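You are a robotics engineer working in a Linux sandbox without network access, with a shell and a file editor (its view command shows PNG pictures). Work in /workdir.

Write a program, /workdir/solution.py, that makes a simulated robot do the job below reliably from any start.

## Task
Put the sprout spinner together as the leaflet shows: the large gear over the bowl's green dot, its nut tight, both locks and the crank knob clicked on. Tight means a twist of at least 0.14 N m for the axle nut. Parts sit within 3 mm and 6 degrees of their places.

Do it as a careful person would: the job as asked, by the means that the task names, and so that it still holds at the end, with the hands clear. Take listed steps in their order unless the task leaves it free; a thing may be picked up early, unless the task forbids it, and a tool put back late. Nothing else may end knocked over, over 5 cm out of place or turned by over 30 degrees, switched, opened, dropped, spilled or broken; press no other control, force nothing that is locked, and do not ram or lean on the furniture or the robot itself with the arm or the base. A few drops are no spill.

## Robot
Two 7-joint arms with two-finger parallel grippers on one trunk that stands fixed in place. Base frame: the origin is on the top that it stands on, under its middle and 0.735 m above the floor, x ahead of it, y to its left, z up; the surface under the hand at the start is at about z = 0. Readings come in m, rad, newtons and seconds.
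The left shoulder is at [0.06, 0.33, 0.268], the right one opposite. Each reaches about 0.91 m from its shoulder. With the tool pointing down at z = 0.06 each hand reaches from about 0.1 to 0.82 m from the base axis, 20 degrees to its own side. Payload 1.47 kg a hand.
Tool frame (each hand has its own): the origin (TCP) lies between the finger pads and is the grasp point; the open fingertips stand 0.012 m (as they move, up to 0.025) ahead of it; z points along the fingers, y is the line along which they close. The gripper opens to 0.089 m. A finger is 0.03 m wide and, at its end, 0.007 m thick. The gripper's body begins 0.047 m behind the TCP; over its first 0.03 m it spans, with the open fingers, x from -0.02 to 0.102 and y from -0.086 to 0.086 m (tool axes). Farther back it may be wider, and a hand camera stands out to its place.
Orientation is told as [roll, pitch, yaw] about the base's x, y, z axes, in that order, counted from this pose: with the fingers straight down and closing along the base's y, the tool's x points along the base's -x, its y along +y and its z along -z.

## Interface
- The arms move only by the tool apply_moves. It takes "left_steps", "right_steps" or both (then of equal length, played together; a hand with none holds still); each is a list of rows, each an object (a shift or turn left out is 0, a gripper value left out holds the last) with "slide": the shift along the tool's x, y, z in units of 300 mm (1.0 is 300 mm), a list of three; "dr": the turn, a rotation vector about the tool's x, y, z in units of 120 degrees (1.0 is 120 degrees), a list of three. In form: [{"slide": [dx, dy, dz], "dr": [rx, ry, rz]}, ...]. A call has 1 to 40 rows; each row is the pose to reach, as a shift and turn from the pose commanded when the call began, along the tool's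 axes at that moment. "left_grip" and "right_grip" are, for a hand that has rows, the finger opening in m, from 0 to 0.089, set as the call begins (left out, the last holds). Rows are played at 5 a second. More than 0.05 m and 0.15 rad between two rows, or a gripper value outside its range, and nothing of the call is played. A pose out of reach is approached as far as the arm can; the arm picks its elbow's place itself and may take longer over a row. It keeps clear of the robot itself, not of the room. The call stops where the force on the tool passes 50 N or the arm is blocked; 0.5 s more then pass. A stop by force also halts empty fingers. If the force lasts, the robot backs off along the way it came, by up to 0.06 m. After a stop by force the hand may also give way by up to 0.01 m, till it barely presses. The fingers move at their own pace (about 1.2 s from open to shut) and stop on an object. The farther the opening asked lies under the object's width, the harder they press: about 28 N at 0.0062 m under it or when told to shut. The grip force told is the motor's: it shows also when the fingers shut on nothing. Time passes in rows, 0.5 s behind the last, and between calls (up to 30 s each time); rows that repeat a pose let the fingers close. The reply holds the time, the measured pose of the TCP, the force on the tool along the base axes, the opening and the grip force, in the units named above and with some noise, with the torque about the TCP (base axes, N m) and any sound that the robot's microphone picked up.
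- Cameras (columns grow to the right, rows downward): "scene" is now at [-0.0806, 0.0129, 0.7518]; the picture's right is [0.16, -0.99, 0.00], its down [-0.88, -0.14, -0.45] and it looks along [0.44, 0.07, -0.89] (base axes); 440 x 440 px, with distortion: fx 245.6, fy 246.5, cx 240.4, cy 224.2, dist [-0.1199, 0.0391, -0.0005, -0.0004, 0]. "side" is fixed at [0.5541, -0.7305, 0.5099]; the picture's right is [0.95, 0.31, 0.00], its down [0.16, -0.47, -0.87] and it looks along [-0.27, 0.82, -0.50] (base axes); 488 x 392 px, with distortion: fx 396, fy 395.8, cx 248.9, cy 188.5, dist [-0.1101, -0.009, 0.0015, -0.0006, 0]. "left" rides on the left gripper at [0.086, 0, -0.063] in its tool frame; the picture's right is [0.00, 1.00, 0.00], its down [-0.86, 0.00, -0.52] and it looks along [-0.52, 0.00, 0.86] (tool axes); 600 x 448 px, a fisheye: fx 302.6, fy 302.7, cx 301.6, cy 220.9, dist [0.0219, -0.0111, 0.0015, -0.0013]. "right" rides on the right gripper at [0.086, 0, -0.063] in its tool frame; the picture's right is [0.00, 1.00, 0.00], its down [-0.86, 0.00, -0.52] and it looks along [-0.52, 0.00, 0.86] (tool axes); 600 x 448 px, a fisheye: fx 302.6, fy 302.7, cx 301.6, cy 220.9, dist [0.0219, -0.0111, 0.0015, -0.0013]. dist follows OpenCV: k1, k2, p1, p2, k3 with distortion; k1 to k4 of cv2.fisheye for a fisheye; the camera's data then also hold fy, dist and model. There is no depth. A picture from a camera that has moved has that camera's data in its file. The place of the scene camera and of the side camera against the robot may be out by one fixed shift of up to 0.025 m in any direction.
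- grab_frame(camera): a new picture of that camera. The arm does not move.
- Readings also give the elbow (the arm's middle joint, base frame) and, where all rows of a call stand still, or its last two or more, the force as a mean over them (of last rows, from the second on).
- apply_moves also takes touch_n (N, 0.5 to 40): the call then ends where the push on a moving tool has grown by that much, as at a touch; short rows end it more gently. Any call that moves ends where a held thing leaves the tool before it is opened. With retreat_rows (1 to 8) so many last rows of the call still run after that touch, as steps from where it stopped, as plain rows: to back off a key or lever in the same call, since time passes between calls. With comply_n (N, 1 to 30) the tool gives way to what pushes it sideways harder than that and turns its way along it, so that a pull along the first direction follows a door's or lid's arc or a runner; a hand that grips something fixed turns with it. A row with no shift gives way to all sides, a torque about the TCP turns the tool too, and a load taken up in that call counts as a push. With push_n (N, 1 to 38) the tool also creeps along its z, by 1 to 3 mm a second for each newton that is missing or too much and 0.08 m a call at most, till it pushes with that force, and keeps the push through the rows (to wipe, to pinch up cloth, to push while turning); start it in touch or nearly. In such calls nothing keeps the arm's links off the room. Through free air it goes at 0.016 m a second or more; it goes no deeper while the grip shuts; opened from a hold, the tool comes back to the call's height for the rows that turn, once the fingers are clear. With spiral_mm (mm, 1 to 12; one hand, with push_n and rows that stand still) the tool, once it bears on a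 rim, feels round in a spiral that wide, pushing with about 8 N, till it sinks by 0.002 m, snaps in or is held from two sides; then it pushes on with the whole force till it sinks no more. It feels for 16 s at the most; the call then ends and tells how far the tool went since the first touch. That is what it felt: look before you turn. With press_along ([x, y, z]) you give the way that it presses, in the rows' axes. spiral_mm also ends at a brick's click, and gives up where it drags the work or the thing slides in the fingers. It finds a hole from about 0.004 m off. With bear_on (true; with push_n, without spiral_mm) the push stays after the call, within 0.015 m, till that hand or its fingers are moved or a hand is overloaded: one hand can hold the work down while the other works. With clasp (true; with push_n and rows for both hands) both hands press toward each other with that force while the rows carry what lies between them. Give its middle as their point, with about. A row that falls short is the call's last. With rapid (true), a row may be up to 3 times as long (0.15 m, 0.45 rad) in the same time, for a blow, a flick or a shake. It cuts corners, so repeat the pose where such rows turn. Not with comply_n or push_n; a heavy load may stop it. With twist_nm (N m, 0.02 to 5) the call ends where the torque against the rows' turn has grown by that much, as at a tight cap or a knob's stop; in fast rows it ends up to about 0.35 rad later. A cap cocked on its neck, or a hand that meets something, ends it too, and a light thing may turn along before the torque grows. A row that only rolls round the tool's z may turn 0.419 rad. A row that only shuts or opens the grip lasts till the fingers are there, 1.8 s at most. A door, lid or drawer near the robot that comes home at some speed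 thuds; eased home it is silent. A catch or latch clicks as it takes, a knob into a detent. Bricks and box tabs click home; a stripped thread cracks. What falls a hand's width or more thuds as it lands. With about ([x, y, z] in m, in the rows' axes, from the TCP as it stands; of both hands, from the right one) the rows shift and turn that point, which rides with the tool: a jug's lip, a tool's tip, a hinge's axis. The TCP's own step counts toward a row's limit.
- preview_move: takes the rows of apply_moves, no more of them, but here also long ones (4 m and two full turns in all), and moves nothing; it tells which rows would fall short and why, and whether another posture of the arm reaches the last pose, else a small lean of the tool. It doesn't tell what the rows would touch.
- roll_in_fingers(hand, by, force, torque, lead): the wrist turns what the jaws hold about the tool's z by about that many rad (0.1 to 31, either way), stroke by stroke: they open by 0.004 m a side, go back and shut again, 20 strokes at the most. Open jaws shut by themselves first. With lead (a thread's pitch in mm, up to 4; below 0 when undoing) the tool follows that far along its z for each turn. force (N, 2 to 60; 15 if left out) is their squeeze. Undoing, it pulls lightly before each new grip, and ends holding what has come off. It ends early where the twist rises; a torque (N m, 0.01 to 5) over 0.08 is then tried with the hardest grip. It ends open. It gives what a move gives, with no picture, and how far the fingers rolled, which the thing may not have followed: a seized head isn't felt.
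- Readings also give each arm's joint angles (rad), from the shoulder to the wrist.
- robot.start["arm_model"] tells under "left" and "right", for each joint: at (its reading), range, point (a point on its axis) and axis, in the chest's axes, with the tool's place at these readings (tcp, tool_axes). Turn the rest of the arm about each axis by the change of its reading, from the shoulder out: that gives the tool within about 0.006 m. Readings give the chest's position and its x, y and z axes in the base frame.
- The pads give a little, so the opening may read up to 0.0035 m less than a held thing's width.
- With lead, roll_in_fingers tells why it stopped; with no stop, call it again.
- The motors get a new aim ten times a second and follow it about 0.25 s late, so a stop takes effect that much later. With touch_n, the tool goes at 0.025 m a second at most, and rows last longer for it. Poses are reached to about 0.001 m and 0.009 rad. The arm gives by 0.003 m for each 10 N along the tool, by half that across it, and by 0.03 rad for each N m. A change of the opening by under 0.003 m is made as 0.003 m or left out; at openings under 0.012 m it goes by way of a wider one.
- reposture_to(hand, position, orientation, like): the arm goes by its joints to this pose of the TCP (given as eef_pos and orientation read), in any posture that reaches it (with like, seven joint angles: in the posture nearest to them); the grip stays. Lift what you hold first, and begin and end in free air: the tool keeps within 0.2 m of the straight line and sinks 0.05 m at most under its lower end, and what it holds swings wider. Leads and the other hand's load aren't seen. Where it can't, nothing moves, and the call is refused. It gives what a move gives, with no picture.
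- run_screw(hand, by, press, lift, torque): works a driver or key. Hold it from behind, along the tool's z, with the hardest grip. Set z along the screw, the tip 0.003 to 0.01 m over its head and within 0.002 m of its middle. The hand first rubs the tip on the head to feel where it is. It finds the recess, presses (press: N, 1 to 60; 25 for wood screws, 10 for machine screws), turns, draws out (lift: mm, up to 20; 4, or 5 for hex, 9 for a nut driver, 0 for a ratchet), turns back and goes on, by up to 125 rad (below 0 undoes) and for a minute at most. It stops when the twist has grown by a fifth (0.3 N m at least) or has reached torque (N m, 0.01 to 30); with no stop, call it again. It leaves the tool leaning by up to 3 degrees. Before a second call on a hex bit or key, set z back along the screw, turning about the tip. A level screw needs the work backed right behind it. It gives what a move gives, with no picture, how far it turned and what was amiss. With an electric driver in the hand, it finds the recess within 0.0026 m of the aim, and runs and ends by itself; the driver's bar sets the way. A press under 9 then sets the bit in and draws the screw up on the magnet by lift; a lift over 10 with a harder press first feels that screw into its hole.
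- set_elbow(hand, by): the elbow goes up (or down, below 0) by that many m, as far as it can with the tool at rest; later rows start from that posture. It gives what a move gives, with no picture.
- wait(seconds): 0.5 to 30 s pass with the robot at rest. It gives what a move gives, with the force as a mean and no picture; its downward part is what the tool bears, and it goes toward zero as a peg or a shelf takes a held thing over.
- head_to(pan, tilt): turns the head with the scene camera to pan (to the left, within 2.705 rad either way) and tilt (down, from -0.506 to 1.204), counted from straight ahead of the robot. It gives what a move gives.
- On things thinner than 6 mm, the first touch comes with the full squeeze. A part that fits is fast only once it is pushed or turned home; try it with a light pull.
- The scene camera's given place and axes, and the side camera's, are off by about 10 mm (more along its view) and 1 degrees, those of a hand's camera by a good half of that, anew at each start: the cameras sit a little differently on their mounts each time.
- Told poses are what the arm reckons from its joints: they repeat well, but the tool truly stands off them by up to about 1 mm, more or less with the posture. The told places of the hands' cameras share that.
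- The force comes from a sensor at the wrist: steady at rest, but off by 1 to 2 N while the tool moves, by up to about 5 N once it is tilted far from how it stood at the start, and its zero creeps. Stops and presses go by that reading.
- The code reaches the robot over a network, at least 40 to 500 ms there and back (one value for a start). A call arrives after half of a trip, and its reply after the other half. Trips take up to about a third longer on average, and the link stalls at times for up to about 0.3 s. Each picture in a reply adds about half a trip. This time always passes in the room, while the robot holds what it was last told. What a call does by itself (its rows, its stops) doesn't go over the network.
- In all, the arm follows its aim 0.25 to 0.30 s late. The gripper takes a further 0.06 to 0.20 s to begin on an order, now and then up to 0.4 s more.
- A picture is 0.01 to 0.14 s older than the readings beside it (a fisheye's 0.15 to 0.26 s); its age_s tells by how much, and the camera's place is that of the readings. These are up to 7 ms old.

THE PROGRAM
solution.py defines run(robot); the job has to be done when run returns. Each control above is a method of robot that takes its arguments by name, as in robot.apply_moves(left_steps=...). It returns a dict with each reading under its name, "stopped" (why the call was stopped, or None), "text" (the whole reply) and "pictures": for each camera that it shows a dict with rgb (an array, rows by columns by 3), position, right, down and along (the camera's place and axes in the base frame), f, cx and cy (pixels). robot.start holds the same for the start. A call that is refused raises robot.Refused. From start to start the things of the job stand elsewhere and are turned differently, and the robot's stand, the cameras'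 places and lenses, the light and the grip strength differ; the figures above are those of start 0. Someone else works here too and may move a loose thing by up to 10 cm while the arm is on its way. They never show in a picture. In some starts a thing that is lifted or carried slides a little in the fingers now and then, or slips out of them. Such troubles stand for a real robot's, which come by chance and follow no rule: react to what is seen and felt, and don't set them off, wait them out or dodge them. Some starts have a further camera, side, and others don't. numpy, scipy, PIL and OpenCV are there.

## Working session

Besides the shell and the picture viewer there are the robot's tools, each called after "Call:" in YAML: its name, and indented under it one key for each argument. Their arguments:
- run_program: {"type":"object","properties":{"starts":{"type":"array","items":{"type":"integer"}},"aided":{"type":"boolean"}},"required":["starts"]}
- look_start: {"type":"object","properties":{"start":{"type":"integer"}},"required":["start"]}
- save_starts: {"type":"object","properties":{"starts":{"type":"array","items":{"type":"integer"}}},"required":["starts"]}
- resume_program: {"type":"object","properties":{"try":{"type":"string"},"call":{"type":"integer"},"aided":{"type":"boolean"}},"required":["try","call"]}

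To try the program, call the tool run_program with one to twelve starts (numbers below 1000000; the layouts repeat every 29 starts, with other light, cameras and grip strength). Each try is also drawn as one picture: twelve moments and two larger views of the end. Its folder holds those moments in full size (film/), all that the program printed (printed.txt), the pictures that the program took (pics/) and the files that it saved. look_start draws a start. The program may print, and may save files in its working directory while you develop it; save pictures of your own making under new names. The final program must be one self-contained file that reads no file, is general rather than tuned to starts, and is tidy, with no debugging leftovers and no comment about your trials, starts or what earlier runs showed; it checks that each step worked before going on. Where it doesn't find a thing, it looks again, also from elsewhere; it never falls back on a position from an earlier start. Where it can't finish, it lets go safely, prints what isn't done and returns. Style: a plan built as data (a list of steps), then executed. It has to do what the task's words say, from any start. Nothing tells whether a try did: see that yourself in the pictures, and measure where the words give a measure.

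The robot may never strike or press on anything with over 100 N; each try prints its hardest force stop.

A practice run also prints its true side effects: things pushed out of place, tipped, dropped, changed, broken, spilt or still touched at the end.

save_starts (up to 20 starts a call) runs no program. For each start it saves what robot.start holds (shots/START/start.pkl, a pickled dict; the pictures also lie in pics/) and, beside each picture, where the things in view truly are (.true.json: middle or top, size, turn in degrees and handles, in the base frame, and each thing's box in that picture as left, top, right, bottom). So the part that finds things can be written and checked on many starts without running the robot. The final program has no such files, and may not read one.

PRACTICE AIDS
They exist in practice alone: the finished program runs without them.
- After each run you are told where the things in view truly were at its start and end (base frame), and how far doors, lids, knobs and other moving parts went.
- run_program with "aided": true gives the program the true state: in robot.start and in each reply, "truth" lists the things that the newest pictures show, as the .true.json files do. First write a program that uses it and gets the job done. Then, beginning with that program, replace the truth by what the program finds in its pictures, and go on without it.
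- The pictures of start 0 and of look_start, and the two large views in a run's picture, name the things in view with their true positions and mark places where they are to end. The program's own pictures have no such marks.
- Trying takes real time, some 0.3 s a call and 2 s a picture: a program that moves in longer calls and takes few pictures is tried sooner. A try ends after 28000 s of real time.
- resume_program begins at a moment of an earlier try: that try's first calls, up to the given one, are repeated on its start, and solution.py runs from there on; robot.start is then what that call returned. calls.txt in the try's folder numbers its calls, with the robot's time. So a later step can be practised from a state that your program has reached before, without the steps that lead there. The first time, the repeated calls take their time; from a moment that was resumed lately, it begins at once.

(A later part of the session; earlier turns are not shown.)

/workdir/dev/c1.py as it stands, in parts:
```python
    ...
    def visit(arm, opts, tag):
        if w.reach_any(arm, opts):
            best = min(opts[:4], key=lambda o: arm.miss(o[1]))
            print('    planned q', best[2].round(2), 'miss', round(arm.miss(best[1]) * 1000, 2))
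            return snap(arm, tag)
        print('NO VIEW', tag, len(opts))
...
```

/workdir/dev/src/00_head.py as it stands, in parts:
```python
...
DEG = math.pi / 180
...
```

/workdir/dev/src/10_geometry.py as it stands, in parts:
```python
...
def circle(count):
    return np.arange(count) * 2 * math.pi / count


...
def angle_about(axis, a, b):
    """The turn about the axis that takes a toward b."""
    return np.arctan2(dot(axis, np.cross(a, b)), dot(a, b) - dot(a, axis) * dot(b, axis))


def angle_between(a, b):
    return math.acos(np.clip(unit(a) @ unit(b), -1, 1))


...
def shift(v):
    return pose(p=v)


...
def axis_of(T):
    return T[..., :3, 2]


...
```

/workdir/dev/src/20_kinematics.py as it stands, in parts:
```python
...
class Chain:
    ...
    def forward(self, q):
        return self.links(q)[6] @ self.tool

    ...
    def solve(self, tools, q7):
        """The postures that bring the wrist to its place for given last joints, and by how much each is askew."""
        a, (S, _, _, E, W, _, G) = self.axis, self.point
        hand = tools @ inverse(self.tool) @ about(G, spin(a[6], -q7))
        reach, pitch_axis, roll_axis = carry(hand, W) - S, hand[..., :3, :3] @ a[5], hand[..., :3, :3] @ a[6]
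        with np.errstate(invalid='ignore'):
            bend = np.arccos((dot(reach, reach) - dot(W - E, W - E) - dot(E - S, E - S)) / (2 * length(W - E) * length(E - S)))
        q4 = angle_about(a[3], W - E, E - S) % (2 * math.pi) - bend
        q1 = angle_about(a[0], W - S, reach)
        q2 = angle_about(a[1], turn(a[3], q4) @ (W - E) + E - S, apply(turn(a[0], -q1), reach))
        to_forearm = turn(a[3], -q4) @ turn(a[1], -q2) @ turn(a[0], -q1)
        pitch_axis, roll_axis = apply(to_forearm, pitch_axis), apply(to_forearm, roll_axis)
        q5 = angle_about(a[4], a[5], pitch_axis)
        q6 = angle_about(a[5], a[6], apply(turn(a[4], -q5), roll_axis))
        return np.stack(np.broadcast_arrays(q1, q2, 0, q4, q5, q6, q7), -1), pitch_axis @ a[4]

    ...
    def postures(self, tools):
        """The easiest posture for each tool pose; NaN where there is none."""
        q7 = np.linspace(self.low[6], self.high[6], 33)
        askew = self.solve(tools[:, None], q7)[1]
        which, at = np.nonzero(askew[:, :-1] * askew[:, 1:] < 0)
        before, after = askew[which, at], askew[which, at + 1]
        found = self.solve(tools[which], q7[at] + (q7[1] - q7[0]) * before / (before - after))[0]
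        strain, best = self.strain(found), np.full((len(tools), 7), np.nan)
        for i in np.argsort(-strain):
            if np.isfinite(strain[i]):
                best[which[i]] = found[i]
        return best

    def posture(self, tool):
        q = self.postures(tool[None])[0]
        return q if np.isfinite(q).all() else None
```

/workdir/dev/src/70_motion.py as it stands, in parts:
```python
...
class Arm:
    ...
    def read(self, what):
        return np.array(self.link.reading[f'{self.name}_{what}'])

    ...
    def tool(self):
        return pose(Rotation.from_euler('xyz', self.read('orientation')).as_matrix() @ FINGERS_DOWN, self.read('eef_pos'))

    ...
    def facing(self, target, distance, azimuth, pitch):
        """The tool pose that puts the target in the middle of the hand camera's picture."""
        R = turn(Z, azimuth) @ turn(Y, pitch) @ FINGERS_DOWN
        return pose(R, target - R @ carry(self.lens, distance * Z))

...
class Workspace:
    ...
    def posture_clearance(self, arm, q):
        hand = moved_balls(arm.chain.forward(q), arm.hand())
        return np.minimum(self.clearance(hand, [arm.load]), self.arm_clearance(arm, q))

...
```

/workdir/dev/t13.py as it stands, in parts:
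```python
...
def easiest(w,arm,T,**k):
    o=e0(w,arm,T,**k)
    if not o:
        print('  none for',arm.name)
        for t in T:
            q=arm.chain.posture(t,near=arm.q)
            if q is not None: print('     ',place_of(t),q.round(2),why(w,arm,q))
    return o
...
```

```bash
cd /workdir/dev; cat src/60_room.py src/70_motion.py
```

```text
# ---------------------------------------------------------------- the room

CELL = 0.01
CORNER = np.array([-0.5, -1.2, 0])
GROUND = np.moveaxis(np.indices((140, 240, 1))[..., 0], 0, -1) * CELL + CORNER
WORK_STRIP = GROUND[(abs(GROUND[..., 0] - 0.3) < 0.2) & (abs(GROUND[..., 1]) < 0.7)]
TALLEST = 0.29
FAR = 0.08

BOARD = Kind('board', 'board', (rod(0, 10, 0.5, core=(149.5, 134.5)),))
FLANGE = Kind('flange', 'white', (rod(0, 14, 67),))
POLE = Kind('pole', 'black', (rod(0, 130, 50), rod(50, 130, 1, core=(110, 28)), rod(130, 800, 35, 120, at=(-20, 0))))


def cell_of(points):
    return (points - CORNER) / CELL


def hull_mask(cells):
    mask = np.zeros(GROUND.shape[:2], np.uint8)
    cv2.fillConvexPoly(mask, cv2.convexHull(np.int32(cells[:, ::-1])), 1)
    return mask > 0


class Room:
    """What stands on and round the table besides the parts, carved out along the lines of sight to bare table."""

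    def __init__(self, views, things, bases):
        bare, seen = [], []
        for view in views:
            known = sum(view.silhouette(t.kind.solids, t.pose, 5) for t in things) > 0
            uv = view.project(GROUND)
            seen.append(sample(view.seen, uv) > 0.99)
            bare.append(seen[-1] & (sample(np.maximum(view.colour('wood') + view.colour('board'), known), uv) > 0.4))
        table = ndimage.binary_opening(ndimage.binary_closing(2 * np.sum(bare, 0) > np.sum(seen, 0)), iterations=2)
        table &= GROUND[..., 0] > 0.05
        patches, count = ndimage.label(table)
        sizes = np.bincount(patches.ravel())
        self.table = table & (sizes > 0.2 * sizes[1:].max(initial=0))[patches]
        if not count:
            raise Trouble('the table is not in view')
        behind = GROUND[..., 0] < 0.14
        inside = hull_mask(np.argwhere(self.table))
        inside[behind] = np.broadcast_to(inside[round(cell_of(0.2 * X)[0])], inside.shape)[behind]
        for base in bases:
            inside |= length((GROUND - base)[..., :2]) < 0.15
        heights = np.where(self.table | behind, 0, TALLEST)
        for view, mask in zip(views, bare):
            landings = (mask & self.table).astype(np.float32)
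            for z in np.arange(0.02, min(TALLEST, view.eye[2] - 0.05), 0.02):
                landing = view.eye + (GROUND + z * Z - view.eye) * view.eye[2] / (view.eye[2] - z)
                heights = np.where(sample(landings, cell_of(landing)[..., 1::-1]) > 0.99, np.minimum(heights, z), heights)
        self.heights = np.where(inside, ndimage.grey_closing(ndimage.grey_opening(heights, 2), 3), 1.0)
        levels = np.arange(0, TALLEST + 0.2, CELL)
        self.field = (ndimage.distance_transform_edt(self.heights[..., None] <= levels) - 0.5) * CELL

    def distance(self, points):
        return ndimage.map_coordinates(self.field, np.moveaxis(cell_of(points), -1, 0), order=1, mode='nearest')
# ---------------------------------------------------------------- moving the arms

ROW_STEP, ROW_SWING = 0.045, 0.11
TRANSIT_CLEARANCE = 0.025


def apart(a, b):
    """The least distance between two sets of balls."""
    between = length(a[..., :, None, :3] - b[..., None, :, :3]) - a[..., :, None, 3] - b[..., None, :, 3]
    return between.min((-1, -2))


class Link:
    """The robot's controls and its latest readings."""

    def __init__(self, robot):
        self.robot, self.reading = robot, robot.start

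    def call(self, control, **arguments):
        try:
            reply = getattr(self.robot, control)(**arguments)
        except self.robot.Refused as refusal:
            raise Trouble(f'{control} was refused: {refusal}') from refusal
        if control not in ('grab_frame', 'preview_move'):
            self.reading = reply
        return reply


class Arm:
    """One arm with its gripper and camera. `load` is the thing it holds and `hold` that thing's pose in the tool."""

    def __init__(self, name, link):
        start = link.reading
        self.name, self.link = name, link
        self.chain = Chain(start['arm_model'][name], start['chest position'], start['chest axes'])
        self.base = self.chain.shoulder * [1, 1, 0]
        self.camera = Camera()
        self.lens = inverse(self.tool) @ told_frame(start['pictures'][name])
        self.load = self.hold = None

    def read(self, what):
        return np.array(self.link.reading[f'{self.name}_{what}'])

    @property
    def q(self):
        return self.read('joint angles')

    @property
    def gap(self):
        return float(np.clip(self.read('finger_gap'), 0, WIDEST))

    @property
    def tool(self):
        return pose(Rotation.from_euler('xyz', self.read('orientation')).as_matrix() @ FINGERS_DOWN, self.read('eef_pos'))

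    def hand(self):
        """Balls that fill the hand and what it holds, in the tool frame."""
        held = [moved_balls(self.hold, self.load.kind.skin[::3])] if self.load else []
        return np.concatenate([hand_balls(self.gap)] + held)

    def bulk(self, q):
        """A few balls that fill the whole arm."""
        return np.concatenate([*self.chain.balls(q), moved_balls(self.chain.forward(q), HAND_BULK)], -2)

    def rows(self, poses):
        ways = [untwist(inverse(self.tool) @ T) for T in poses]
        return {f'{self.name}_steps': [{'slide': (way[:3] / 0.3).tolist(), 'dr': (way[3:] / (120 * DEG)).tolist()}
                                       for way in ways]}

    def play(self, poses, grip=None, **options):
        """Takes the tool through the poses, in as few calls as will do, and returns the last reply."""
        if grip is not None:
            options[f'{self.name}_grip'] = float(grip)
        while True:
            swings = [length(untwist(inverse(self.tool) @ T)[3:]) for T in poses[:40]]
            count = next((i for i, swing in enumerate(swings) if i and swing > 2.3), len(swings))
            reply = self.link.call('apply_moves', **self.rows(poses[:count]), **options)
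            poses = poses[count:]
            if reply['stopped'] or not poses:
                return reply

    def go(self, target, step=ROW_STEP, swing=ROW_SWING, rest=1, **options):
        return self.play(line(self.tool, target, step, swing) + [target] * rest, **options)

    def can_play(self, poses):
        picked = [poses[i] for i in np.unique(np.linspace(0, len(poses) - 1, 40).round().astype(int))]
        return 'every row is in reach' in self.link.call('preview_move', **self.rows(picked))['text']

    def miss(self, target):
        """How far the tool stands off a pose, a turn counting by what it does 0.05 m away."""
        way = untwist(inverse(self.tool) @ target)
        return length(way[:3]) + 0.05 * length(way[3:])

    def set_fingers(self, gap):
        return self.play([self.tool], grip=gap)

    def facing(self, target, distance, azimuth, pitch):
        """The tool pose that puts the target in the middle of the hand camera's picture."""
        R = turn(Z, azimuth) @ turn(Y, pitch) @ FINGERS_DOWN
        return pose(R, target - R @ carry(self.lens, distance * Z))

    def raised(self, q, height):
        tool = self.chain.forward(q)
        return q if tool[2, 3] >= height else self.chain.posture(shift(Z * (height - tool[2, 3])) @ tool, near=q)

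    def resting(self, azimuth, radius, height, like):
        """A posture with the fingers down and the last joint as in `like`."""
        q = self.chain.posture(pose(turn(Z, azimuth + math.pi) @ FINGERS_DOWN,
                                    self.base + radius * heading(azimuth) + height * Z))
        return np.r_[q[:6], like[6]]

    def routes(self, goal):
        """Ways through joint space to a posture, the plainest first."""
        middle = (self.q + goal) / 2
        azimuth = angle_about(Z, X, sum(unit(place_of(self.chain.forward(q)) - self.base) for q in (self.q, goal)))
        for via in ([], [(0.4, 0.33)], [(0.3, 0.42)]):
            for height in (0, 0.18, 0.25, 0.33):
                stops = [self.q, self.raised(self.q, height), *[self.resting(azimuth, *v, middle) for v in via],
                         self.raised(goal, height), goal]
                if all(q is not None for q in stops):
                    yield np.concatenate([np.linspace(a, b, math.ceil(abs(b - a).max() / 0.04), endpoint=False)
                                          for a, b in zip(stops, stops[1:])] + [[goal]])

    def row_poses(self, path, target):
        """Tool poses along a joint path, as far apart as rows may be, ending exactly on the target."""
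        poses = [self.tool, *self.chain.forward(path[1:-1]), target]
        ways = np.array([untwist(inverse(a) @ b) for a, b in zip(poses, poses[1:])])
        rows = np.r_[0, np.cumsum(np.maximum(length(ways[:, :3]) / ROW_STEP, length(ways[:, 3:]) / ROW_SWING) + 1e-6)]
        at = np.interp(np.linspace(0, rows[-1], math.ceil(rows[-1]) + 1)[1:-1], rows, np.arange(len(rows)))
        return [poses[int(a)] @ twist(ways[int(a)] * (a % 1)) for a in at] + [target]


class Workspace:
    """Both arms and all that they must keep clear of."""

    def __init__(self, robot):
        self.link = Link(robot)
        self.arms = [Arm(name, self.link) for name in ('left', 'right')]
        self.fixtures = [Thing(POLE, pose())] + [Thing(FLANGE, shift(arm.base)) for arm in self.arms]
        self.columns = np.concatenate([arm.chain.column for arm in self.arms])
        self.boards, self.parts, self.room = [], [], None

    def other(self, arm):
        return self.arms[arm is self.arms[0]]

    def robot_balls(self):
        return np.concatenate([self.columns] + [group for arm in self.arms for group in (
            *arm.chain.balls(arm.q), moved_balls(arm.tool, hand_balls(arm.gap)))])

    def clearance(self, balls, ignore=()):
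        """How far sets of balls stay from the table and all that stands on it, up to FAR."""
        points, radii = balls[..., :3], balls[..., 3]
        distance = np.minimum(points[..., 2], self.room.distance(points))
        for thing in self.fixtures + self.boards + self.parts:
            near = length(points - thing.middle) < thing.kind.extent + radii + FAR
            if near.any() and thing not in ignore:
                local = carry(inverse(thing.pose), points[near])
                distance[near] = np.minimum(distance[near], thing.kind.distance(local))
        return np.minimum((distance - radii).min(-1), FAR)

    def arm_clearance(self, arm, q):
        """How far an arm stays from the room, from both columns and from itself."""
        inner, outer = arm.chain.balls(q)
        hand = moved_balls(arm.chain.forward(q), hand_balls(arm.gap)[::2])
        other = self.other(arm).chain
        shoulder = np.r_[other.column, [[*other.shoulder, 0.08]]]
        return np.min([self.clearance(outer, [arm.load]), apart(outer, shoulder), apart(hand, shoulder),
                       apart(hand, arm.chain.column), apart(hand, inner)], 0)

    def posture_clearance(self, arm, q):
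        hand = moved_balls(arm.chain.forward(q), arm.hand())
        return np.minimum(self.clearance(hand, [arm.load]), self.arm_clearance(arm, q))

    def is_clear(self, arm, path, avoid=None):
        """Whether a joint path keeps its distance, which may only shrink toward a tight start or end."""
        clearance = self.posture_clearance(arm, path)
        if avoid is not None:
            clearance = np.minimum(clearance, apart(arm.bulk(path), avoid))
        tcp = place_of(arm.chain.forward(path))
        eased = [clearance[end] - 3 * MM + 0.15 * length(tcp - tcp[end]) for end in (0, -1)]
        return np.all(clearance >= np.minimum(np.minimum(*eased), TRANSIT_CLEARANCE))

    def make_way(self, idle, swept):
        """Parks the idle arm where the working one, sweeping through these balls, will not come."""
        if apart(idle.bulk(idle.q), swept) > 0.04:
            return True
        working, side = self.other(idle), np.sign(idle.base[1])
        spots = [idle.resting(side * azimuth * DEG, radius, height, idle.q)
                 for azimuth in range(-30, 100, 15) for radius, height in ((0.3, 0.36), (0.42, 0.36), (0.3, 0.55))]
        spots = [(min(apart(idle.bulk(q), swept), 0.2) - 0.04 * abs(q - idle.q).max(), q) for q in spots
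                 if self.posture_clearance(idle, q) > TRANSIT_CLEARANCE and apart(idle.bulk(q), swept) > 0.03]
        for _, q in sorted(spots, key=lambda spot: -spot[0])[:6]:
            for path in idle.routes(q):
                if self.is_clear(idle, path, working.bulk(working.q)) and self.follow(idle, path, idle.chain.forward(q)):
                    return True
        return False

    def follow(self, arm, path, target, then=(), grip=None):
        poses = arm.row_poses(path, target)
        if not arm.can_play(poses + list(then)):
            return False
        reply = arm.play(poses + [target] * 2, grip=grip)
        if reply['stopped'] or arm.miss(target) > 8 * MM:
            raise Trouble(f'the {arm.name} arm was stopped on its way: {reply["stopped"]}')
        return True

    def travel(self, arm, target, goal, then=(), grip=None):
        """Takes an arm to a tool pose, in a posture like `goal` from which the poses `then` can be reached."""
        onward = [q for q in (arm.chain.posture(T, near=goal) for T in then) if q is not None]
        for path in arm.routes(goal):
            swept = arm.bulk(np.array([*path[::3], goal, *onward])).reshape(-1, 4)
            if (self.is_clear(arm, path) and self.make_way(self.other(arm), swept)
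                    and self.follow(arm, path, target, then, grip)):
                return
        raise Trouble(f'the {arm.name} arm has no free way')

    def easiest(self, arm, targets, clearance=TRANSIT_CLEARANCE):
        """The tool poses that the arm can take, as (effort, pose, posture), the least effort first."""
        found = []
        for target in targets:
            q = arm.chain.posture(target, near=arm.q)
            if q is not None and self.posture_clearance(arm, q) > clearance:
                found.append((arm.chain.strain(q) + 0.25 * abs(q - arm.q).max(), target, q))
        return sorted(found, key=lambda option: option[0])

    def reach_any(self, arm, options):
        for _, target, q in options[:4]:
            try:
                self.travel(arm, target, q)
                return True
            except Trouble as trouble:
                print(trouble)
        return False

    def snap(self, arm):
        picture = self.link.call('grab_frame', camera=arm.name)['pictures'][arm.name]
        return View(picture, arm.camera, self.robot_balls())
```

```bash
cd /workdir/dev; cat c1.py rec.py mock.py t12.py t14.py S.py build.py
```

```text
def run(robot):
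    robot = Recorder(robot); st = robot.start
    _pickle.dump(st, open('start.pkl', 'wb'))
    w = Workspace(robot); cams = {a.name: a.camera for a in w.arms}
    views = [View(p, cams.get(n) or Camera(), w.robot_balls()) for n, p in st['pictures'].items()]
    for v in views: v.learn_cast(WORK_STRIP)
    w.room = Room(views, [], [a.base for a in w.arms])
    ys = GROUND[w.room.table][:, 1]; mid = (ys.min() + ys.max()) / 2; print('table', ys.min(), ys.max())
    truth = {}
    def note(t):
        for x in t or []:
            if 'size' in x and not any(length(np.array(x['centre']) - c['centre']) < .03 for c in truth.get(x['name'], [])): truth.setdefault(x['name'], []).append(x)
    note(st.get('truth'))
    def snap(arm, tag):
        robot.tag = tag; r = w.link.call('grab_frame', camera=arm.name); note(r.get('truth'))
        return View(r['pictures'][arm.name], arm.camera, w.robot_balls())
    def visit(arm, opts, tag):
        if w.reach_any(arm, opts):
            best = min(opts[:4], key=lambda o: arm.miss(o[1]))
            print('    planned q', best[2].round(2), 'miss', round(arm.miss(best[1]) * 1000, 2))
            return snap(arm, tag)
        print('NO VIEW', tag, len(opts))
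    sv = []
    for dy in (0.42, 0.2, 0.0, -0.2, -0.42):
        target = np.array([0.33, mid + dy, 0])
        for arm in sorted(w.arms, key=lambda a: abs(length(target - a.base) - 0.35) + .1 * (np.sign(a.base[1]) != np.sign(dy))):
            opts = w.easiest(arm, [arm.facing(target, 0.44, az * DEG, p) for az in (-40, -20, 0, 20, 40, 140, 160, 180, 200, 220) for p in (.4, .54)])
            v = visit(arm, opts, 'survey')
            if v: sv.append(v); break
    for v in sv: v.learn_cast(WORK_STRIP)
    rough = Kind('x', 'white', (rod(0, 105, 105),))
    for n, l in truth.items():
        if 'board' in n or 'leaflet' in n: continue
        for x in l:
            c = x['centre']; w.parts.append(Thing(Kind(n, 'white', (rod(0, x['foot_top_z'][1] * 1000, x['size'][0] * 500),)), shift([c[0], c[1], 0])))
    leaf = truth['sprout spinner leaflet'][0]['centre']
    H = np.where(abs(GROUND[..., 1] - leaf[1]) < .23, np.clip((GROUND[..., 0] - leaf[0] + .125) * 1.4, 0, .28), 0)
    H = np.where(w.room.heights > .9, 1, H)
    w.room.field = (ndimage.distance_transform_edt(H[..., None] <= np.arange(0, TALLEST + 0.2, CELL)) - 0.5) * CELL
    bowl = np.array(truth['spinner bowl'][0]['centre']) * [1, 1, 0] + .085 * Z
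    for arm in w.arms:
        out = bowl - arm.base; r = length(out[:2]); az = math.atan2(out[1], out[0])
        p = arm.base + unit(out * [1, 1, 0]) * np.clip(r, .3, .6) + .215 * Z
        turns = [-2.3, -.77, .77, 2.3]
        tools = [pose(turn(Z, az + math.pi + a) @ FINGERS_DOWN, p) for a in turns]
        if abs(arm.chain.posture(tools[0])[6] - arm.q[6]) > abs(arm.chain.posture(tools[-1])[6] - arm.q[6]): tools = tools[::-1]
        for T in tools: visit(arm, w.easiest(arm, [T]), 'calib')
        visit(arm, w.easiest(arm, [arm.facing(bowl, .17, a, .54) for a in circle(12)]), 'calib')
        for thing in sorted([t for t in w.parts if 'bowl' not in t.kind.name and (t.pose[1, 3] > bowl[1]) == (arm.name == 'left')], key=lambda t: t.pose[1, 3]):
            c = thing.middle; d = .15 + .6 * thing.kind.radius; tag = f'{thing.kind.name} {c[0]:.3f} {c[1]:.3f}'
            seen = []
            for k in range(3):
                T = [arm.facing(c, d, a, p) for a in circle(12) for p in ((0, .27, .54, .8) if k < 2 else (0, .2))]
                T = [t for t in T if all(angle_between(axis_of(t @ arm.lens), s) > 28 * DEG for s in seen)]
                v = visit(arm, w.easiest(arm, T), tag)
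                if v: seen.append(axis_of(v.frame))
    _pickle.dump(truth, open('truth.pkl', 'wb'))
import pickle as _pickle, time as _time, os as _os


class Recorder:
    """Practice only: logs every call and keeps every picture with the readings beside it."""
    def __init__(self, robot):
        self.robot, self.Refused, self.start, self.n = robot, robot.Refused, robot.start, 0
        self.last, self.tag, self.shots, self.t0 = robot.start, '', 0, _time.time()
    def __getattr__(self, name):
        def call(**k):
            r = getattr(self.robot, name)(**k); self.n += 1
            short = {a: (len(v) if a.endswith('steps') else np.round(v, 4).tolist() if not isinstance(v, (str, bool)) else v) for a, v in k.items()}
            if name == 'grab_frame':
                self.shots += 1
                _pickle.dump({'pic': r['pictures'][k['camera']], 'cam': k['camera'], 'truth': r.get('truth'), 'tag': self.tag,
                              'read': {a: v for a, v in self.last.items() if a not in ('pictures', 'arm_model')}}, open(f'v{self.n:04d}.pkl', 'wb'))
                print(f'  #{self.n} snap {k["camera"]} {self.tag}')
            elif name == 'preview_move':
                if 'every row' not in r['text']: print(f'  #{self.n} preview', short, r['text'][:400].replace('\n', ' | '))
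            else:
                self.last = r; h = k.get('hand') or ('left' if 'left_steps' in k else 'right')
                known = ('time', 'chest', 'head pan', 'left_', 'right_', 'stops so far')
                extra = [l for l in r['text'].split('\n') if not l.startswith(known)]
                f = lambda a, s=1, d=1: np.round(np.array(r[h + '_' + a]) * s, d).tolist()
                print(f'  #{self.n} t={r["time"]:.0f} w={_time.time() - self.t0:.0f} {name[:6]} {short} p{f("eef_pos", 1000)} F{f("contact_force")} M{f("moment", 1, 2)} gap {f("finger_gap", 1000)} q{f("joint angles", 1, 2)}', *extra)
            return r
        return call
"""Kinematic stand-in for the robot: plays rows with a nominal-posture IK, returns the start pictures."""
import numpy as np, pickle
class Refused(Exception): pass
class Mock:
    Refused=Refused
    def __init__(s,G,st):
        s.G=G; s.start=st; s.r={k:v for k,v in st.items() if k not in('pictures','arm_model')}; s.t=0
        s.c={h:G['Chain'](st['arm_model'][h],st['chest position'],st['chest axes']) for h in('left','right')}
        s.lens={h:np.linalg.inv(s.tool(h))@G['told_frame'](st['pictures'][h]) for h in s.c}
    def tool(s,h):
        G=s.G; return G['pose'](G['Rotation'].from_euler('xyz',s.r[h+'_orientation']).as_matrix()@G['FINGERS_DOWN'],s.r[h+'_eef_pos'])
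    def preview_move(s,**k): return {'text':'every row is in reach'}
    def apply_moves(s,**k):
        G=s.G; s.r=dict(s.r)
        for h in s.c:
            if h+'_steps' not in k: continue
            T0=s.tool(h); q=np.array(s.r[h+'_joint angles']); last=np.zeros(6); rows=k[h+'_steps']; assert 1<=len(rows)<=40
            for row in rows:
                v=np.r_[np.array(row['slide'])*.3,np.array(row['dr'])*np.radians(120)]
                if np.linalg.norm((v-last)[:3])>.05 or np.linalg.norm((v-last)[3:])>.15: raise Refused(f'row too long {v-last}')
                last=v; T=T0@G['twist'](v); q2=s.c[h].posture(T,near=q); q=q if q2 is None else q2
            s.r[h+'_joint angles']=q.tolist(); s.r[h+'_eef_pos']=T[:3,3].tolist(); s.r[h+'_orientation']=G['Rotation'].from_matrix(T[:3,:3]@G['FINGERS_DOWN']).as_euler('xyz').tolist()
            if h+'_grip' in k: s.r[h+'_finger_gap']=k[h+'_grip']
            s.r['time']+=len(rows)*.2+.7
        s.r['text']=''; return s.r
    def grab_frame(s,camera):
        p=dict(s.start['pictures'][camera]); return {'pictures':{camera:p},'truth':s.start.get('truth')}
import sys,os,pickle; sys.path.insert(0,'/workdir/dev')
from mock import Mock
from truths import truth
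G={}; exec(compile(open('/workdir/solution.py').read(),'solution.py','exec'),G)
os.makedirs('/tmp/mk',exist_ok=True); os.chdir('/tmp/mk')
for s in map(int,sys.argv[1:]):
    st=pickle.load(open(f'/workdir/shots/{s}/start.pkl','rb')); st['truth']=truth(s); print('=====',s)
    G['run'](Mock(G,st))
from S import *
st=start(0); rng=np.random.default_rng(0)
for h in('left','right'):
    c=Chain(st['arm_model'][h],st['chest position'],st['chest axes']); q=np.array(st[h+'_joint angles'])
    print(c.point,c.axis,c.tool,sep='\n')
    T=c.forward(q); print(q,place_of(T),c.posture(T))
    Q=rng.uniform([-1.5,-.8,0,.9,-1.5,-.5,-2.9],[1.5,1,0,3,1.5,2.2,2.9],(500,7)); T=c.forward(Q); t=time.time(); R=c.postures(T); print(time.time()-t)
    ok=np.isfinite(R).all(1); e=np.array([untwist(inverse(a)@b) for a,b in zip(T[ok],c.forward(R[ok]))])
    print(ok.mean(),(abs(R-Q).max(1)<.02).mean(),np.percentile(length(e[:,:3]),[50,99,100])*1000,np.percentile(length(e[:,3:]),[50,99,100])*1000); print(Q[~ok][:8])
    t=time.time(); [c.posture(T[0]) for i in range(100)]; print((time.time()-t)*10,'ms')
import glob as _g
for _f in sorted(_g.glob('/workdir/dev/src/[0-9]*.py')): exec(compile(open(_f).read(),_f,'exec'))
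import pickle, sys, time, glob, os
np.set_printoptions(precision=3,suppress=True,linewidth=220)
def start(s): return pickle.load(open(f'/workdir/shots/{s}/start.pkl','rb'))
import sys,glob,os
def source(extra=()):
    files=sorted(glob.glob('/workdir/dev/src/[0-9]*.py'))
    return '\n\n'.join(open(f).read() for f in files+list(extra))
if __name__=='__main__':
    s=source(sys.argv[1:]); open('/workdir/solution.py','w').write(s); compile(s,'solution.py','exec'); print(len(s.split('\n')),'lines')
```

```bash
cd /workdir/dev; python3 - <<'E'
p='src/20_kinematics.py'; s=open(p).read()
s=s.replace("% (2 * math.pi) - bend","% (2 * math.pi) + bend").replace("q1 = angle_about(a[0], W - S, reach)","q1 = angle_about(a[0], E - S, reach)")
open(p,'w').write(s)
E
python3 t14.py
```

```text
[[ 0.06   0.33   0.268]
 [ 0.06   0.33   0.268]
 [ 0.06   0.33   0.561]
 [ 0.112  0.33   0.561]
 [ 0.035  0.33   0.903]
 [ 0.035  0.33   0.903]
 [-0.041  0.33   1.   ]]
[[ 0.     0.    -1.   ]
 [-0.     1.     0.   ]
 [-0.    -0.    -1.   ]
 [-0.001  1.    -0.   ]
 [-0.    -0.    -1.   ]
 [-0.001  1.    -0.   ]
 [-0.    -0.    -1.   ]]
[[-1.     0.001  0.    -0.041]
 [-0.001 -1.     0.     0.33 ]
 [ 0.     0.     1.     1.15 ]
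 [ 0.     0.     0.     1.   ]]
[-0.637 -0.367  0.229  2.25   0.086  1.251  2.693] [0.407 0.465 0.279] [-0.372 -0.356  0.     2.251  0.     1.247  2.771]
0.02621006965637207
0.974 0.928 [ 0.186  0.911 80.929] [  0.232   4.931 501.028]
[[ 0.124 -0.597  0.     0.901  0.733  1.8   -2.094]
 [ 1.35  -0.745  0.     0.958  0.498  0.095  0.443]
 [-1.402 -0.475  0.     0.932  0.192  0.016  1.547]
 [ 1.326 -0.599  0.     0.942 -0.791  1.85  -0.869]
 [-0.049 -0.607  0.     1.102 -1.075  1.663 -1.485]
 [ 1.223 -0.785  0.     1.214 -0.807  1.475  1.468]
 [ 0.039 -0.761  0.     1.337  1.177  0.739  1.551]
 [ 0.213 -0.688  0.     0.939 -0.215  0.621 -2.404]]
0.8845019340515137 ms
[[ 0.06  -0.33   0.268]
 [ 0.06  -0.33   0.268]
 [ 0.06  -0.33   0.561]
 [ 0.113 -0.33   0.561]
 [ 0.035 -0.33   0.904]
 [ 0.035 -0.33   0.904]
 [-0.041 -0.33   1.001]]
[[ 0.  0.  1.]
 [-0.  1. -0.]
 [ 0.  0.  1.]
 [-0.  1. -0.]
 [-0. -0.  1.]
 [-0.  1. -0.]
 [-0. -0.  1.]]
[[-1.     0.    -0.    -0.041]
 [-0.    -1.    -0.    -0.33 ]
 [-0.    -0.     1.     1.15 ]
 [ 0.     0.     0.     1.   ]]
[ 0.707  0.026  0.112  1.625 -0.003  1.492 -2.323] [0.391 0.023 0.363] [ 0.816  0.026  0.     1.625 -0.     1.492 -2.326]
0.02397298812866211
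0.972 0.934 [ 0.252  0.584 43.007] [  0.24    2.502 182.231]
[[-0.812 -0.504  0.     0.995 -0.204 -0.383 -2.06 ]
 [ 0.96  -0.724  0.     1.049 -0.467  0.378  2.036]
 [-0.097 -0.711  0.     1.102  0.154  2.182  1.918]
 [-1.2   -0.573  0.     0.942 -0.992  1.244  0.113]
 [-0.812 -0.771  0.     0.998 -1.22   1.385  2.118]
 [ 0.122 -0.615  0.     1.05   0.954  2.144  1.042]
 [ 0.846 -0.699  0.     1.2    0.478 -0.124 -0.997]
 [-0.404 -0.726  0.     1.114 -1.432  1.073  1.359]]
0.8865642547607422 ms
```

```bash
cd /workdir/dev; cat vz.py t11.py t13.py truths.py; cat ../shots/0/pics/000_scene.true.json | head -c 3000
```

```text
from S import *
from mont import mont
CAL=pickle.load(open('/workdir/dev/cal0.pkl','rb')); CALL=pickle.load(open('/workdir/dev/cal0l.pkl','rb'))
GRID=np.array([[x,y,0] for x in np.arange(.1,.5,.01) for y in np.arange(-.6,.6,.01)])
CAMS={'right':Camera(twist(CAL['m'])),'left':Camera(twist(CALL['m']))}
def rpy(r): return Rotation.from_euler('xyz',r).as_matrix()@FINGERS_DOWN
def oldview(f):
    d=pickle.load(open('/workdir/runs/'+f+'.pkl','rb')); r=d['read']; p=d['pic']
    h=min(('left','right'),key=lambda h:length(np.array(r[h+'_eef_pos'])-p['position']))
    T=pose(rpy(r[h+'_orientation']),r[h+'_eef_pos'])
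    v=View(p,CAMS[h],moved_balls(T,finger_balls(r[h+'_finger_gap']))); v.learn_cast(GRID); v.tool=T; v.name=f; v.truth=d['truth']
    return v
def draw(v,kind,T,size=460,half=None,gam=.7,extra=None):
    c=v.project(carry(T,kind.middle)); half=half or max(kind.extent*v.scale(carry(T,kind.middle))*1.25,20); k=size/2/half
    M=np.array([[k,0,size/2-k*c[0]],[0,k,size/2-k*c[1]]])
    im=cv2.warpAffine(v.rgb[:,:,::-1],M,(size,size),flags=cv2.INTER_CUBIC).astype(np.float32)
    im=np.ascontiguousarray((255*np.clip(im/max(np.percentile(im,99.5),1),0,1)**gam).astype(np.uint8))
    e=Edges(kind,T,v,v.seen,2)
    if len(e.points):
        for p,m,o in zip(e.uv,e.match,e.outer):
            q=M@np.r_[p,1]; cv2.circle(im,tuple(int(x*16) for x in q),24,(0,255,0) if m>NO_EDGE else (255,0,255),-1,cv2.LINE_AA,4)
    for s in kind.metal:
        for p in v.project(carry(T,s.rims[0].reshape(-1,3))):
            q=M@np.r_[p,1]; cv2.circle(im,tuple(int(x*16) for x in q),12,(255,255,0),-1,cv2.LINE_AA,4)
    if extra: cv2.putText(im,extra,(3,size-6),0,.45,(0,255,255),1,cv2.LINE_AA)
    return im
def up(x,y,z,yaw): return pose(turn(Z,yaw*DEG),[x,y,z])
FREE=np.array([5*MM]*3+[.1,.1,.1])
SETS={'bowl':(BOWL,up(.293,.073,0,-105),['004_start0/bowl_%d'%i for i in range(4)]+['005_start0/c%02d'%i for i in (5,7,10,12)]),
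 'lid':(LID,up(.385,-.193,.01,-92),['004_start0/lid_%d'%i for i in range(4)]),
 'basket':(BASKET,up(.290,.355,.01,76),['004_start0/basket_%d'%i for i in range(3)]+['008_start0/basket_pre']),
 'disc':(DISC,up(.438,.525,.01,-84),['004_start0/disc_%d'%i for i in range(4)]),
 'lock':(LOCK,up(.212,-.284,.01,0),['004_start0/lock_%d'%i for i in range(3)]+['010_start0/lock_pre']),
 'sgear':(SMALL_GEAR,up(.304,.230,0,0),['004_start0/sgear_%d'%i for i in range(2)]+['011_start0/sgear_pre']),
 'lgear':(LARGE_GEAR,up(.198,-.144,.01,-102),['004_start0/lgear_%d'%i for i in range(3)]+['011_start0/lgear_pre']),
 'nut':(NUT,up(.326,-.377,0,0),['004_start0/nut_%d'%i for i in range(3)]+['012_start0/nut_pre']),
 'knob':(KNOB,pose(frame_of(np.array([.669,.743,0]),Z)[:,[1,2,0]]*[1,-1,-1],[.208,-.236,.0195])@shift(-Z*.022),['004_start0/knob_%d'%i for i in range(3)])}
if __name__=='__main__':
    VS={n:[oldview(f) for f in fs] for n,(k,T,fs) in SETS.items()}
    print({h:c.cast for h,c in CAMS.items()})
    ims=[]
    for n in sys.argv[1:]:
        k,T,fs=SETS[n]; vs=VS[n]; t=time.time(); f=fit(k,T,vs,FREE)
        print(n,place_of(f.pose)*1000,'tilt',tilt_of(f.pose)/DEG,'yaw',yaw_of(f.pose)/DEG,'q',round(f.quality,2),round(f.score),round(f.share_seen,2),round(time.time()-t,2),'s')
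        ims+=[draw(v,k,f.pose,360) for v in (vs+vs)[:4]]
    mont(ims,4)
from S import *
from mont import mont
def rpy(r): return Rotation.from_euler('xyz',r).as_matrix()@FINGERS_DOWN
def startviews(s):
    st=start(s); B=[]
    for h in('left','right'):
        c=Chain(st['arm_model'][h],st['chest position'],st['chest axes']); q=np.array(st[h+'_joint angles'])
        B+=[*c.balls(q),c.column,moved_balls(c.forward(q),hand_balls(WIDEST))]
    vs={n:View(p,Camera(),np.concatenate(B)) for n,p in st['pictures'].items()}
    for v in vs.values(): v.learn_cast(WORK_STRIP)
    return vs
def show_room(r,k=2):
    im=cv2.applyColorMap(np.uint8(np.clip(r.heights/.35,0,1)*255),cv2.COLORMAP_VIRIDIS); im[r.table]=(120,160,200)
    return cv2.resize(im[::-1,::-1][:110],None,fx=k,fy=k,interpolation=cv2.INTER_NEAREST)
if __name__=='__main__':
    ims=[]
    for s in range(29):
        vs=startviews(s); t=time.time(); r=Room(list(vs.values()),[],[np.array([.06,.33,0]),np.array([.06,-.33,0])])
        print(s,{n:v.camera.cast for n,v in vs.items()},round(time.time()-t,2)); ims.append(show_room(r))
    mont(ims,4,labels=list(range(29)))
import sys,os,pickle; sys.path.insert(0,'/workdir/dev')
import numpy as np
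from mock import Mock
from truths import truth
G={}; exec(compile(open('/workdir/solution.py').read(),'solution.py','exec'),G); globals().update({k:v for k,v in G.items() if not k.startswith('__')})
np.set_printoptions(precision=3,suppress=True,linewidth=200)
def why(w,arm,q):
    inner, outer = arm.chain.balls(q); hand = moved_balls(arm.chain.forward(q), arm.hand()); other = w.other(arm).chain
    sh = np.r_[other.column, [[*other.shoulder, 0.08]]]
    d=dict(hand=w.clearance(hand,[arm.load]),outer=w.clearance(outer),osh=apart(outer,sh),hsh=apart(hand,sh),hcol=apart(hand,arm.chain.column),hin=apart(hand,inner))
    return {k:round(float(v)*1000) for k,v in d.items() if v<.03}
e0=Workspace.easiest
def easiest(w,arm,T,**k):
    o=e0(w,arm,T,**k)
    if not o:
        print('  none for',arm.name)
        for t in T:
            q=arm.chain.posture(t,near=arm.q)
            if q is not None: print('     ',place_of(t),q.round(2),why(w,arm,q))
    return o
Workspace.easiest=easiest
t0=Workspace.travel
def travel(w,arm,target,goal,*a,**k):
    try: return t0(w,arm,target,goal,*a,**k)
    except Trouble:
        print('  noway',arm.name,arm.q.round(2),goal.round(2),place_of(arm.tool),place_of(target))
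        for path in arm.routes(goal):
            c=w.posture_clearance(arm,path); i=c.argmin(); print('      ',len(path),i,w.is_clear(arm,path),why(w,arm,path[i]))
        raise
Workspace.travel=travel
os.makedirs('/tmp/mk',exist_ok=True); os.chdir('/tmp/mk')
if __name__=='__main__':
  for s in map(int,sys.argv[1:]):
    st=pickle.load(open(f'/workdir/shots/{s}/start.pkl','rb')); st['truth']=truth(s); print('=====',s)
    G['run'](Mock(G,st))
import json,glob,pickle,sys
def truth(s):
    d={}
    out=[]
    for f in sorted(glob.glob(f'/workdir/shots/{s}/pics/*.true.json')):
        for t in json.load(open(f))['things']:
            k=(t['name'],tuple(t['centre']))
            if k not in d:
                d[k]=t; out.append(t)
    return out
if __name__=='__main__':
    for s in range(29):
        st=pickle.load(open(f'/workdir/shots/{s}/start.pkl','rb'))
        print('==',s,list(st['pictures']),st['left_eef_pos'],st['right_eef_pos'],st['chest position'],st['head pan, tilt'])
        for t in sorted(truth(s),key=lambda t:t['name']):
            print('  ',t['name'],t['centre'],t['size'],t['yaw'],t['tilt'],t['foot_top_z'],{k:v for k,v in t.items() if k not in('name','centre','size','yaw','tilt','foot_top_z','box')})
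{"time_s": 0.0, "things": [{"name": "spinner bowl", "centre": [0.293, 0.073, 0.052], "size": [0.206, 0.158, 0.103], "yaw": -105.0, "tilt": 0, "foot_top_z": [0.0, 0.103], "box": [210, 188, 273, 240]}, {"name": "spinner basket", "centre": [0.29, 0.355, 0.04], "size": [0.134, 0.134, 0.06], "yaw": 76.0, "tilt": 0, "foot_top_z": [0.01, 0.07], "box": [136, 183, 176, 224]}, {"name": "drive disc", "centre": [0.438, 0.525, 0.033], "size": [0.134, 0.134, 0.046], "yaw": -84.0, "tilt": 0, "foot_top_z": [0.01, 0.056], "box": [113, 155, 148, 184]}, {"name": "spinner lid", "centre": [0.385, -0.193, 0.024], "size": [0.206, 0.158, 0.029], "yaw": -92.0, "tilt": 0, "foot_top_z": [0.01, 0.039], "box": [291, 190, 350, 230]}, {"name": "small gear", "centre": [0.304, 0.23, 0.01], "size": [0.029, 0.028, 0.019], "yaw": 129.0, "tilt": 0, "foot_top_z": [0.0, 0.019], "box": [191, 207, 200, 216]}, {"name": "large gear", "centre": [0.198, -0.144, 0.021], "size": [0.074, 0.074, 0.021], "yaw": -102.0, "tilt": 0, "foot_top_z": [0.01, 0.031], "box": [292, 245, 316, 269]}, {"name": "lid lock", "centre": [0.165, 0.459, 0.01], "size": [0.018, 0.018, 0.02], "yaw": -115.0, "tilt": 0, "foot_top_z": [0.0, 0.02]}, {"name": "lid lock", "centre": [0.212, -0.284, 0.02], "size": [0.018, 0.018, 0.02], "yaw": 116.0, "tilt": 0, "foot_top_z": [0.01, 0.03], "box": [345, 255, 353, 263]}, {"name": "axle nut", "centre": [0.326, -0.377, 0.013], "size": [0.025, 0.025, 0.026], "yaw": -43.0, "tilt": 0, "foot_top_z": [0.0, 0.026], "box": [370, 227, 380, 235]}, {"name": "black crank knob", "centre": [0.208, -0.236, 0.02], "size": [0.019, 0.019, 0.044], "yaw": -7.0, "tilt": 90, "foot_top_z": [0.01, 0.029], "box": [327, 252, 340, 265]}, {"name": "spinner parts board", "centre": [0.34, 0.4, 0.005], "size": [0.27, 0.3, 0.01], "yaw":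 -90.0, "tilt": 0, "foot_top_z": [0.0, 0.01], "box": [119, 161, 199, 241]}, {"name": "sprout spinner leaflet", "centre": [0.615, 0.069, 0.133], "size": [0.42, 0.193, 0.265], "yaw": -91.0, "tilt": 0, "foot_top_z": [0.0, 0.265], "box": [197, 75, 329, 179]}, {"name": "spinner parts board", "centre": [0.325, -0.211, 0.005], "size": [0.27, 0.3, 0.01], "yaw": -92.0, "tilt": 0, "foot_top_z": [0.0, 0.01], "box": [280, 183, 365, 278]}]}
```

```bash
cd /workdir/dev; python3 - <<'E'
p='src/20_kinematics.py'; s=open(p).read()
s=s.replace("""        found = self.solve(tools[which], q7[at] + (q7[1] - q7[0]) * before / (before - after))[0]
        strain, best = self.strain(found), np.full((len(tools), 7), np.nan)
""","""        found, askew = self.solve(tools[which], q7[at] + (q7[1] - q7[0]) * before / (before - after))
        strain, best = np.where(abs(askew) < 0.01, self.strain(found), np.inf), np.full((len(tools), 7), np.nan)
""")
open(p,'w').write(s)
p='src/70_motion.py'; s=open(p).read()
s=s.replace("""        tool = self.chain.forward(q)
        return q if tool[2, 3] >= height else self.chain.posture(shift(Z * (height - tool[2, 3])) @ tool, near=q)
""","""        tool = self.chain.forward(q)
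        above = q if tool[2, 3] >= height else self.chain.posture(shift(Z * (height - tool[2, 3])) @ tool)
        return above if above is not None and abs(above - q).max() < 1.5 else None
""")
s=s.replace("""        onward = [q for q in (arm.chain.posture(T, near=goal) for T in then) if q is not None]
""","""        onward = [q for q in map(arm.chain.posture, then) if q is not None]
""")
s=s.replace("""        found = []
        for target in targets:
            q = arm.chain.posture(target, near=arm.q)
            if q is not None and self.posture_clearance(arm, q) > clearance:
                found.append((arm.chain.strain(q) + 0.25 * abs(q - arm.q).max(), target, q))
        return sorted(found, key=lambda option: option[0])
""","""        targets = np.reshape(targets, (-1, 4, 4))
        q = arm.chain.postures(targets)
        which = np.flatnonzero(np.isfinite(q).all(1))
        which = which[self.posture_clearance(arm, q[which]) > clearance]
        effort = arm.chain.strain(q) + 0.25 * abs(q - arm.q).max(1)
        return [(effort[i], targets[i], q[i]) for i in which[np.argsort(effort[which])]]
""")
open(p,'w').write(s)
s=open('mock.py').read().replace("posture(T,near=q)","posture(T)"); open('mock.py','w').write(s)
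s=open('t13.py').read().replace("posture(t,near=arm.q)","posture(t)"); open('t13.py','w').write(s)
s=open('c1.py').read()
s=s.replace("""                T = [arm.facing(c, d, a, p) for a in circle(12) for p in ((0, .27, .54, .8) if k < 2 else (0, .2))]
                T = [t for t in T if all(angle_between(axis_of(t @ arm.lens), s) > 28 * DEG for s in seen)]
                v = visit(arm, w.easiest(arm, T), tag)
                if v: seen.append(axis_of(v.frame))
""","""                for extra in (0, .04, .08):
                    T = [arm.facing(c, d + extra, a, p) for a in circle(18) for p in ((-.27, 0, .27, .54, .8, 1.1) if k < 2 else (-.2, 0, .2))]
                    T = [t for t in T if all(angle_between(axis_of(t @ arm.lens), s) > 28 * DEG for s in seen)]
                    opts = w.easiest(arm, T)
                    if opts: break
                v = visit(arm, opts, tag)
                if v: seen.append(axis_of(v.frame))
""")
open('c1.py','w').write(s)
E
cd /workdir; python3 dev/build.py dev/rec.py dev/c1.py; time python3 dev/t12.py $(seq 0 28) > /tmp/mk.txt 2>&1; grep -v '^  #\|planned\|^table' /tmp/mk.txt | head -120
```

```text
1030 lines
===== 0
===== 1
===== 2
===== 3
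NO VIEW small gear 0.149 0.209 0
===== 4
the left arm has no free way
the left arm has no free way
NO VIEW drive disc 0.215 0.229 2
===== 5
the left arm has no free way
the left arm has no free way
the left arm has no free way
the left arm has no free way
NO VIEW lid lock 0.156 -0.006 8
the left arm has no free way
the left arm has no free way
the left arm has no free way
the left arm has no free way
NO VIEW lid lock 0.156 -0.006 8
the left arm has no free way
the left arm has no free way
NO VIEW lid lock 0.156 -0.006 2
NO VIEW drive disc 0.201 0.233 0
===== 6
the left arm has no free way
===== 7
the left arm has no free way
the right arm has no free way
the right arm has no free way
the right arm has no free way
the right arm has no free way
the right arm has no free way
===== 8
NO VIEW lid lock 0.238 0.264 0
===== 9
===== 10
===== 11
===== 12
NO VIEW lid lock 0.227 -0.165 0
the right arm has no free way
the right arm has no free way
===== 13
===== 14
the right arm has no free way
the right arm has no free way
===== 15
===== 16
===== 17
===== 18
===== 19
the right arm has no free way
NO VIEW calib 1
the right arm has no free way
NO VIEW calib 1
the right arm has no free way
NO VIEW calib 1
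the right arm has no free way
NO VIEW calib 1
the right arm has no free way
the right arm has no free way
the right arm has no free way
the right arm has no free way
the right arm has no free way
the right arm has no free way
NO VIEW lid lock 0.254 -0.207 0
===== 20
the left arm has no free way
NO VIEW small gear 0.179 -0.106 1
the left arm has no free way
NO VIEW small gear 0.179 -0.106 1
the left arm has no free way
NO VIEW small gear 0.179 -0.106 1
the right arm has no free way
the right arm has no free way
the right arm has no free way
the right arm has no free way
NO VIEW axle nut 0.223 -0.641 13
the right arm has no free way
the right arm has no free way
the right arm has no free way
the right arm has no free way
the right arm has no free way
the right arm has no free way
the right arm has no free way
the right arm has no free way
NO VIEW spinner lid 0.415 -0.546 79
the right arm has no free way
the right arm has no free way
the right arm has no free way
the right arm has no free way
NO VIEW spinner lid 0.415 -0.546 79
the right arm has no free way
the right arm has no free way
the right arm has no free way
the right arm has no free way
NO VIEW spinner lid 0.415 -0.546 51
===== 21
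the right arm has no free way
the right arm has no free way
the right arm has no free way
the right arm has no free way
NO VIEW lid lock 0.204 -0.576 13
===== 22
===== 23
NO VIEW spinner basket 0.148 0.175 0
===== 24
===== 25
the left arm has no free way
the left arm has no free way
the left arm has no free way
the left arm has no free way
NO VIEW survey 18
the right arm has no free way
the right arm has no free way
the right arm has no free way
the right arm has no free way
NO VIEW survey 3
the left arm has no free way
the left arm has no free way
real	1m36.873s
user	1m33.493s
sys	0m2.692s
```

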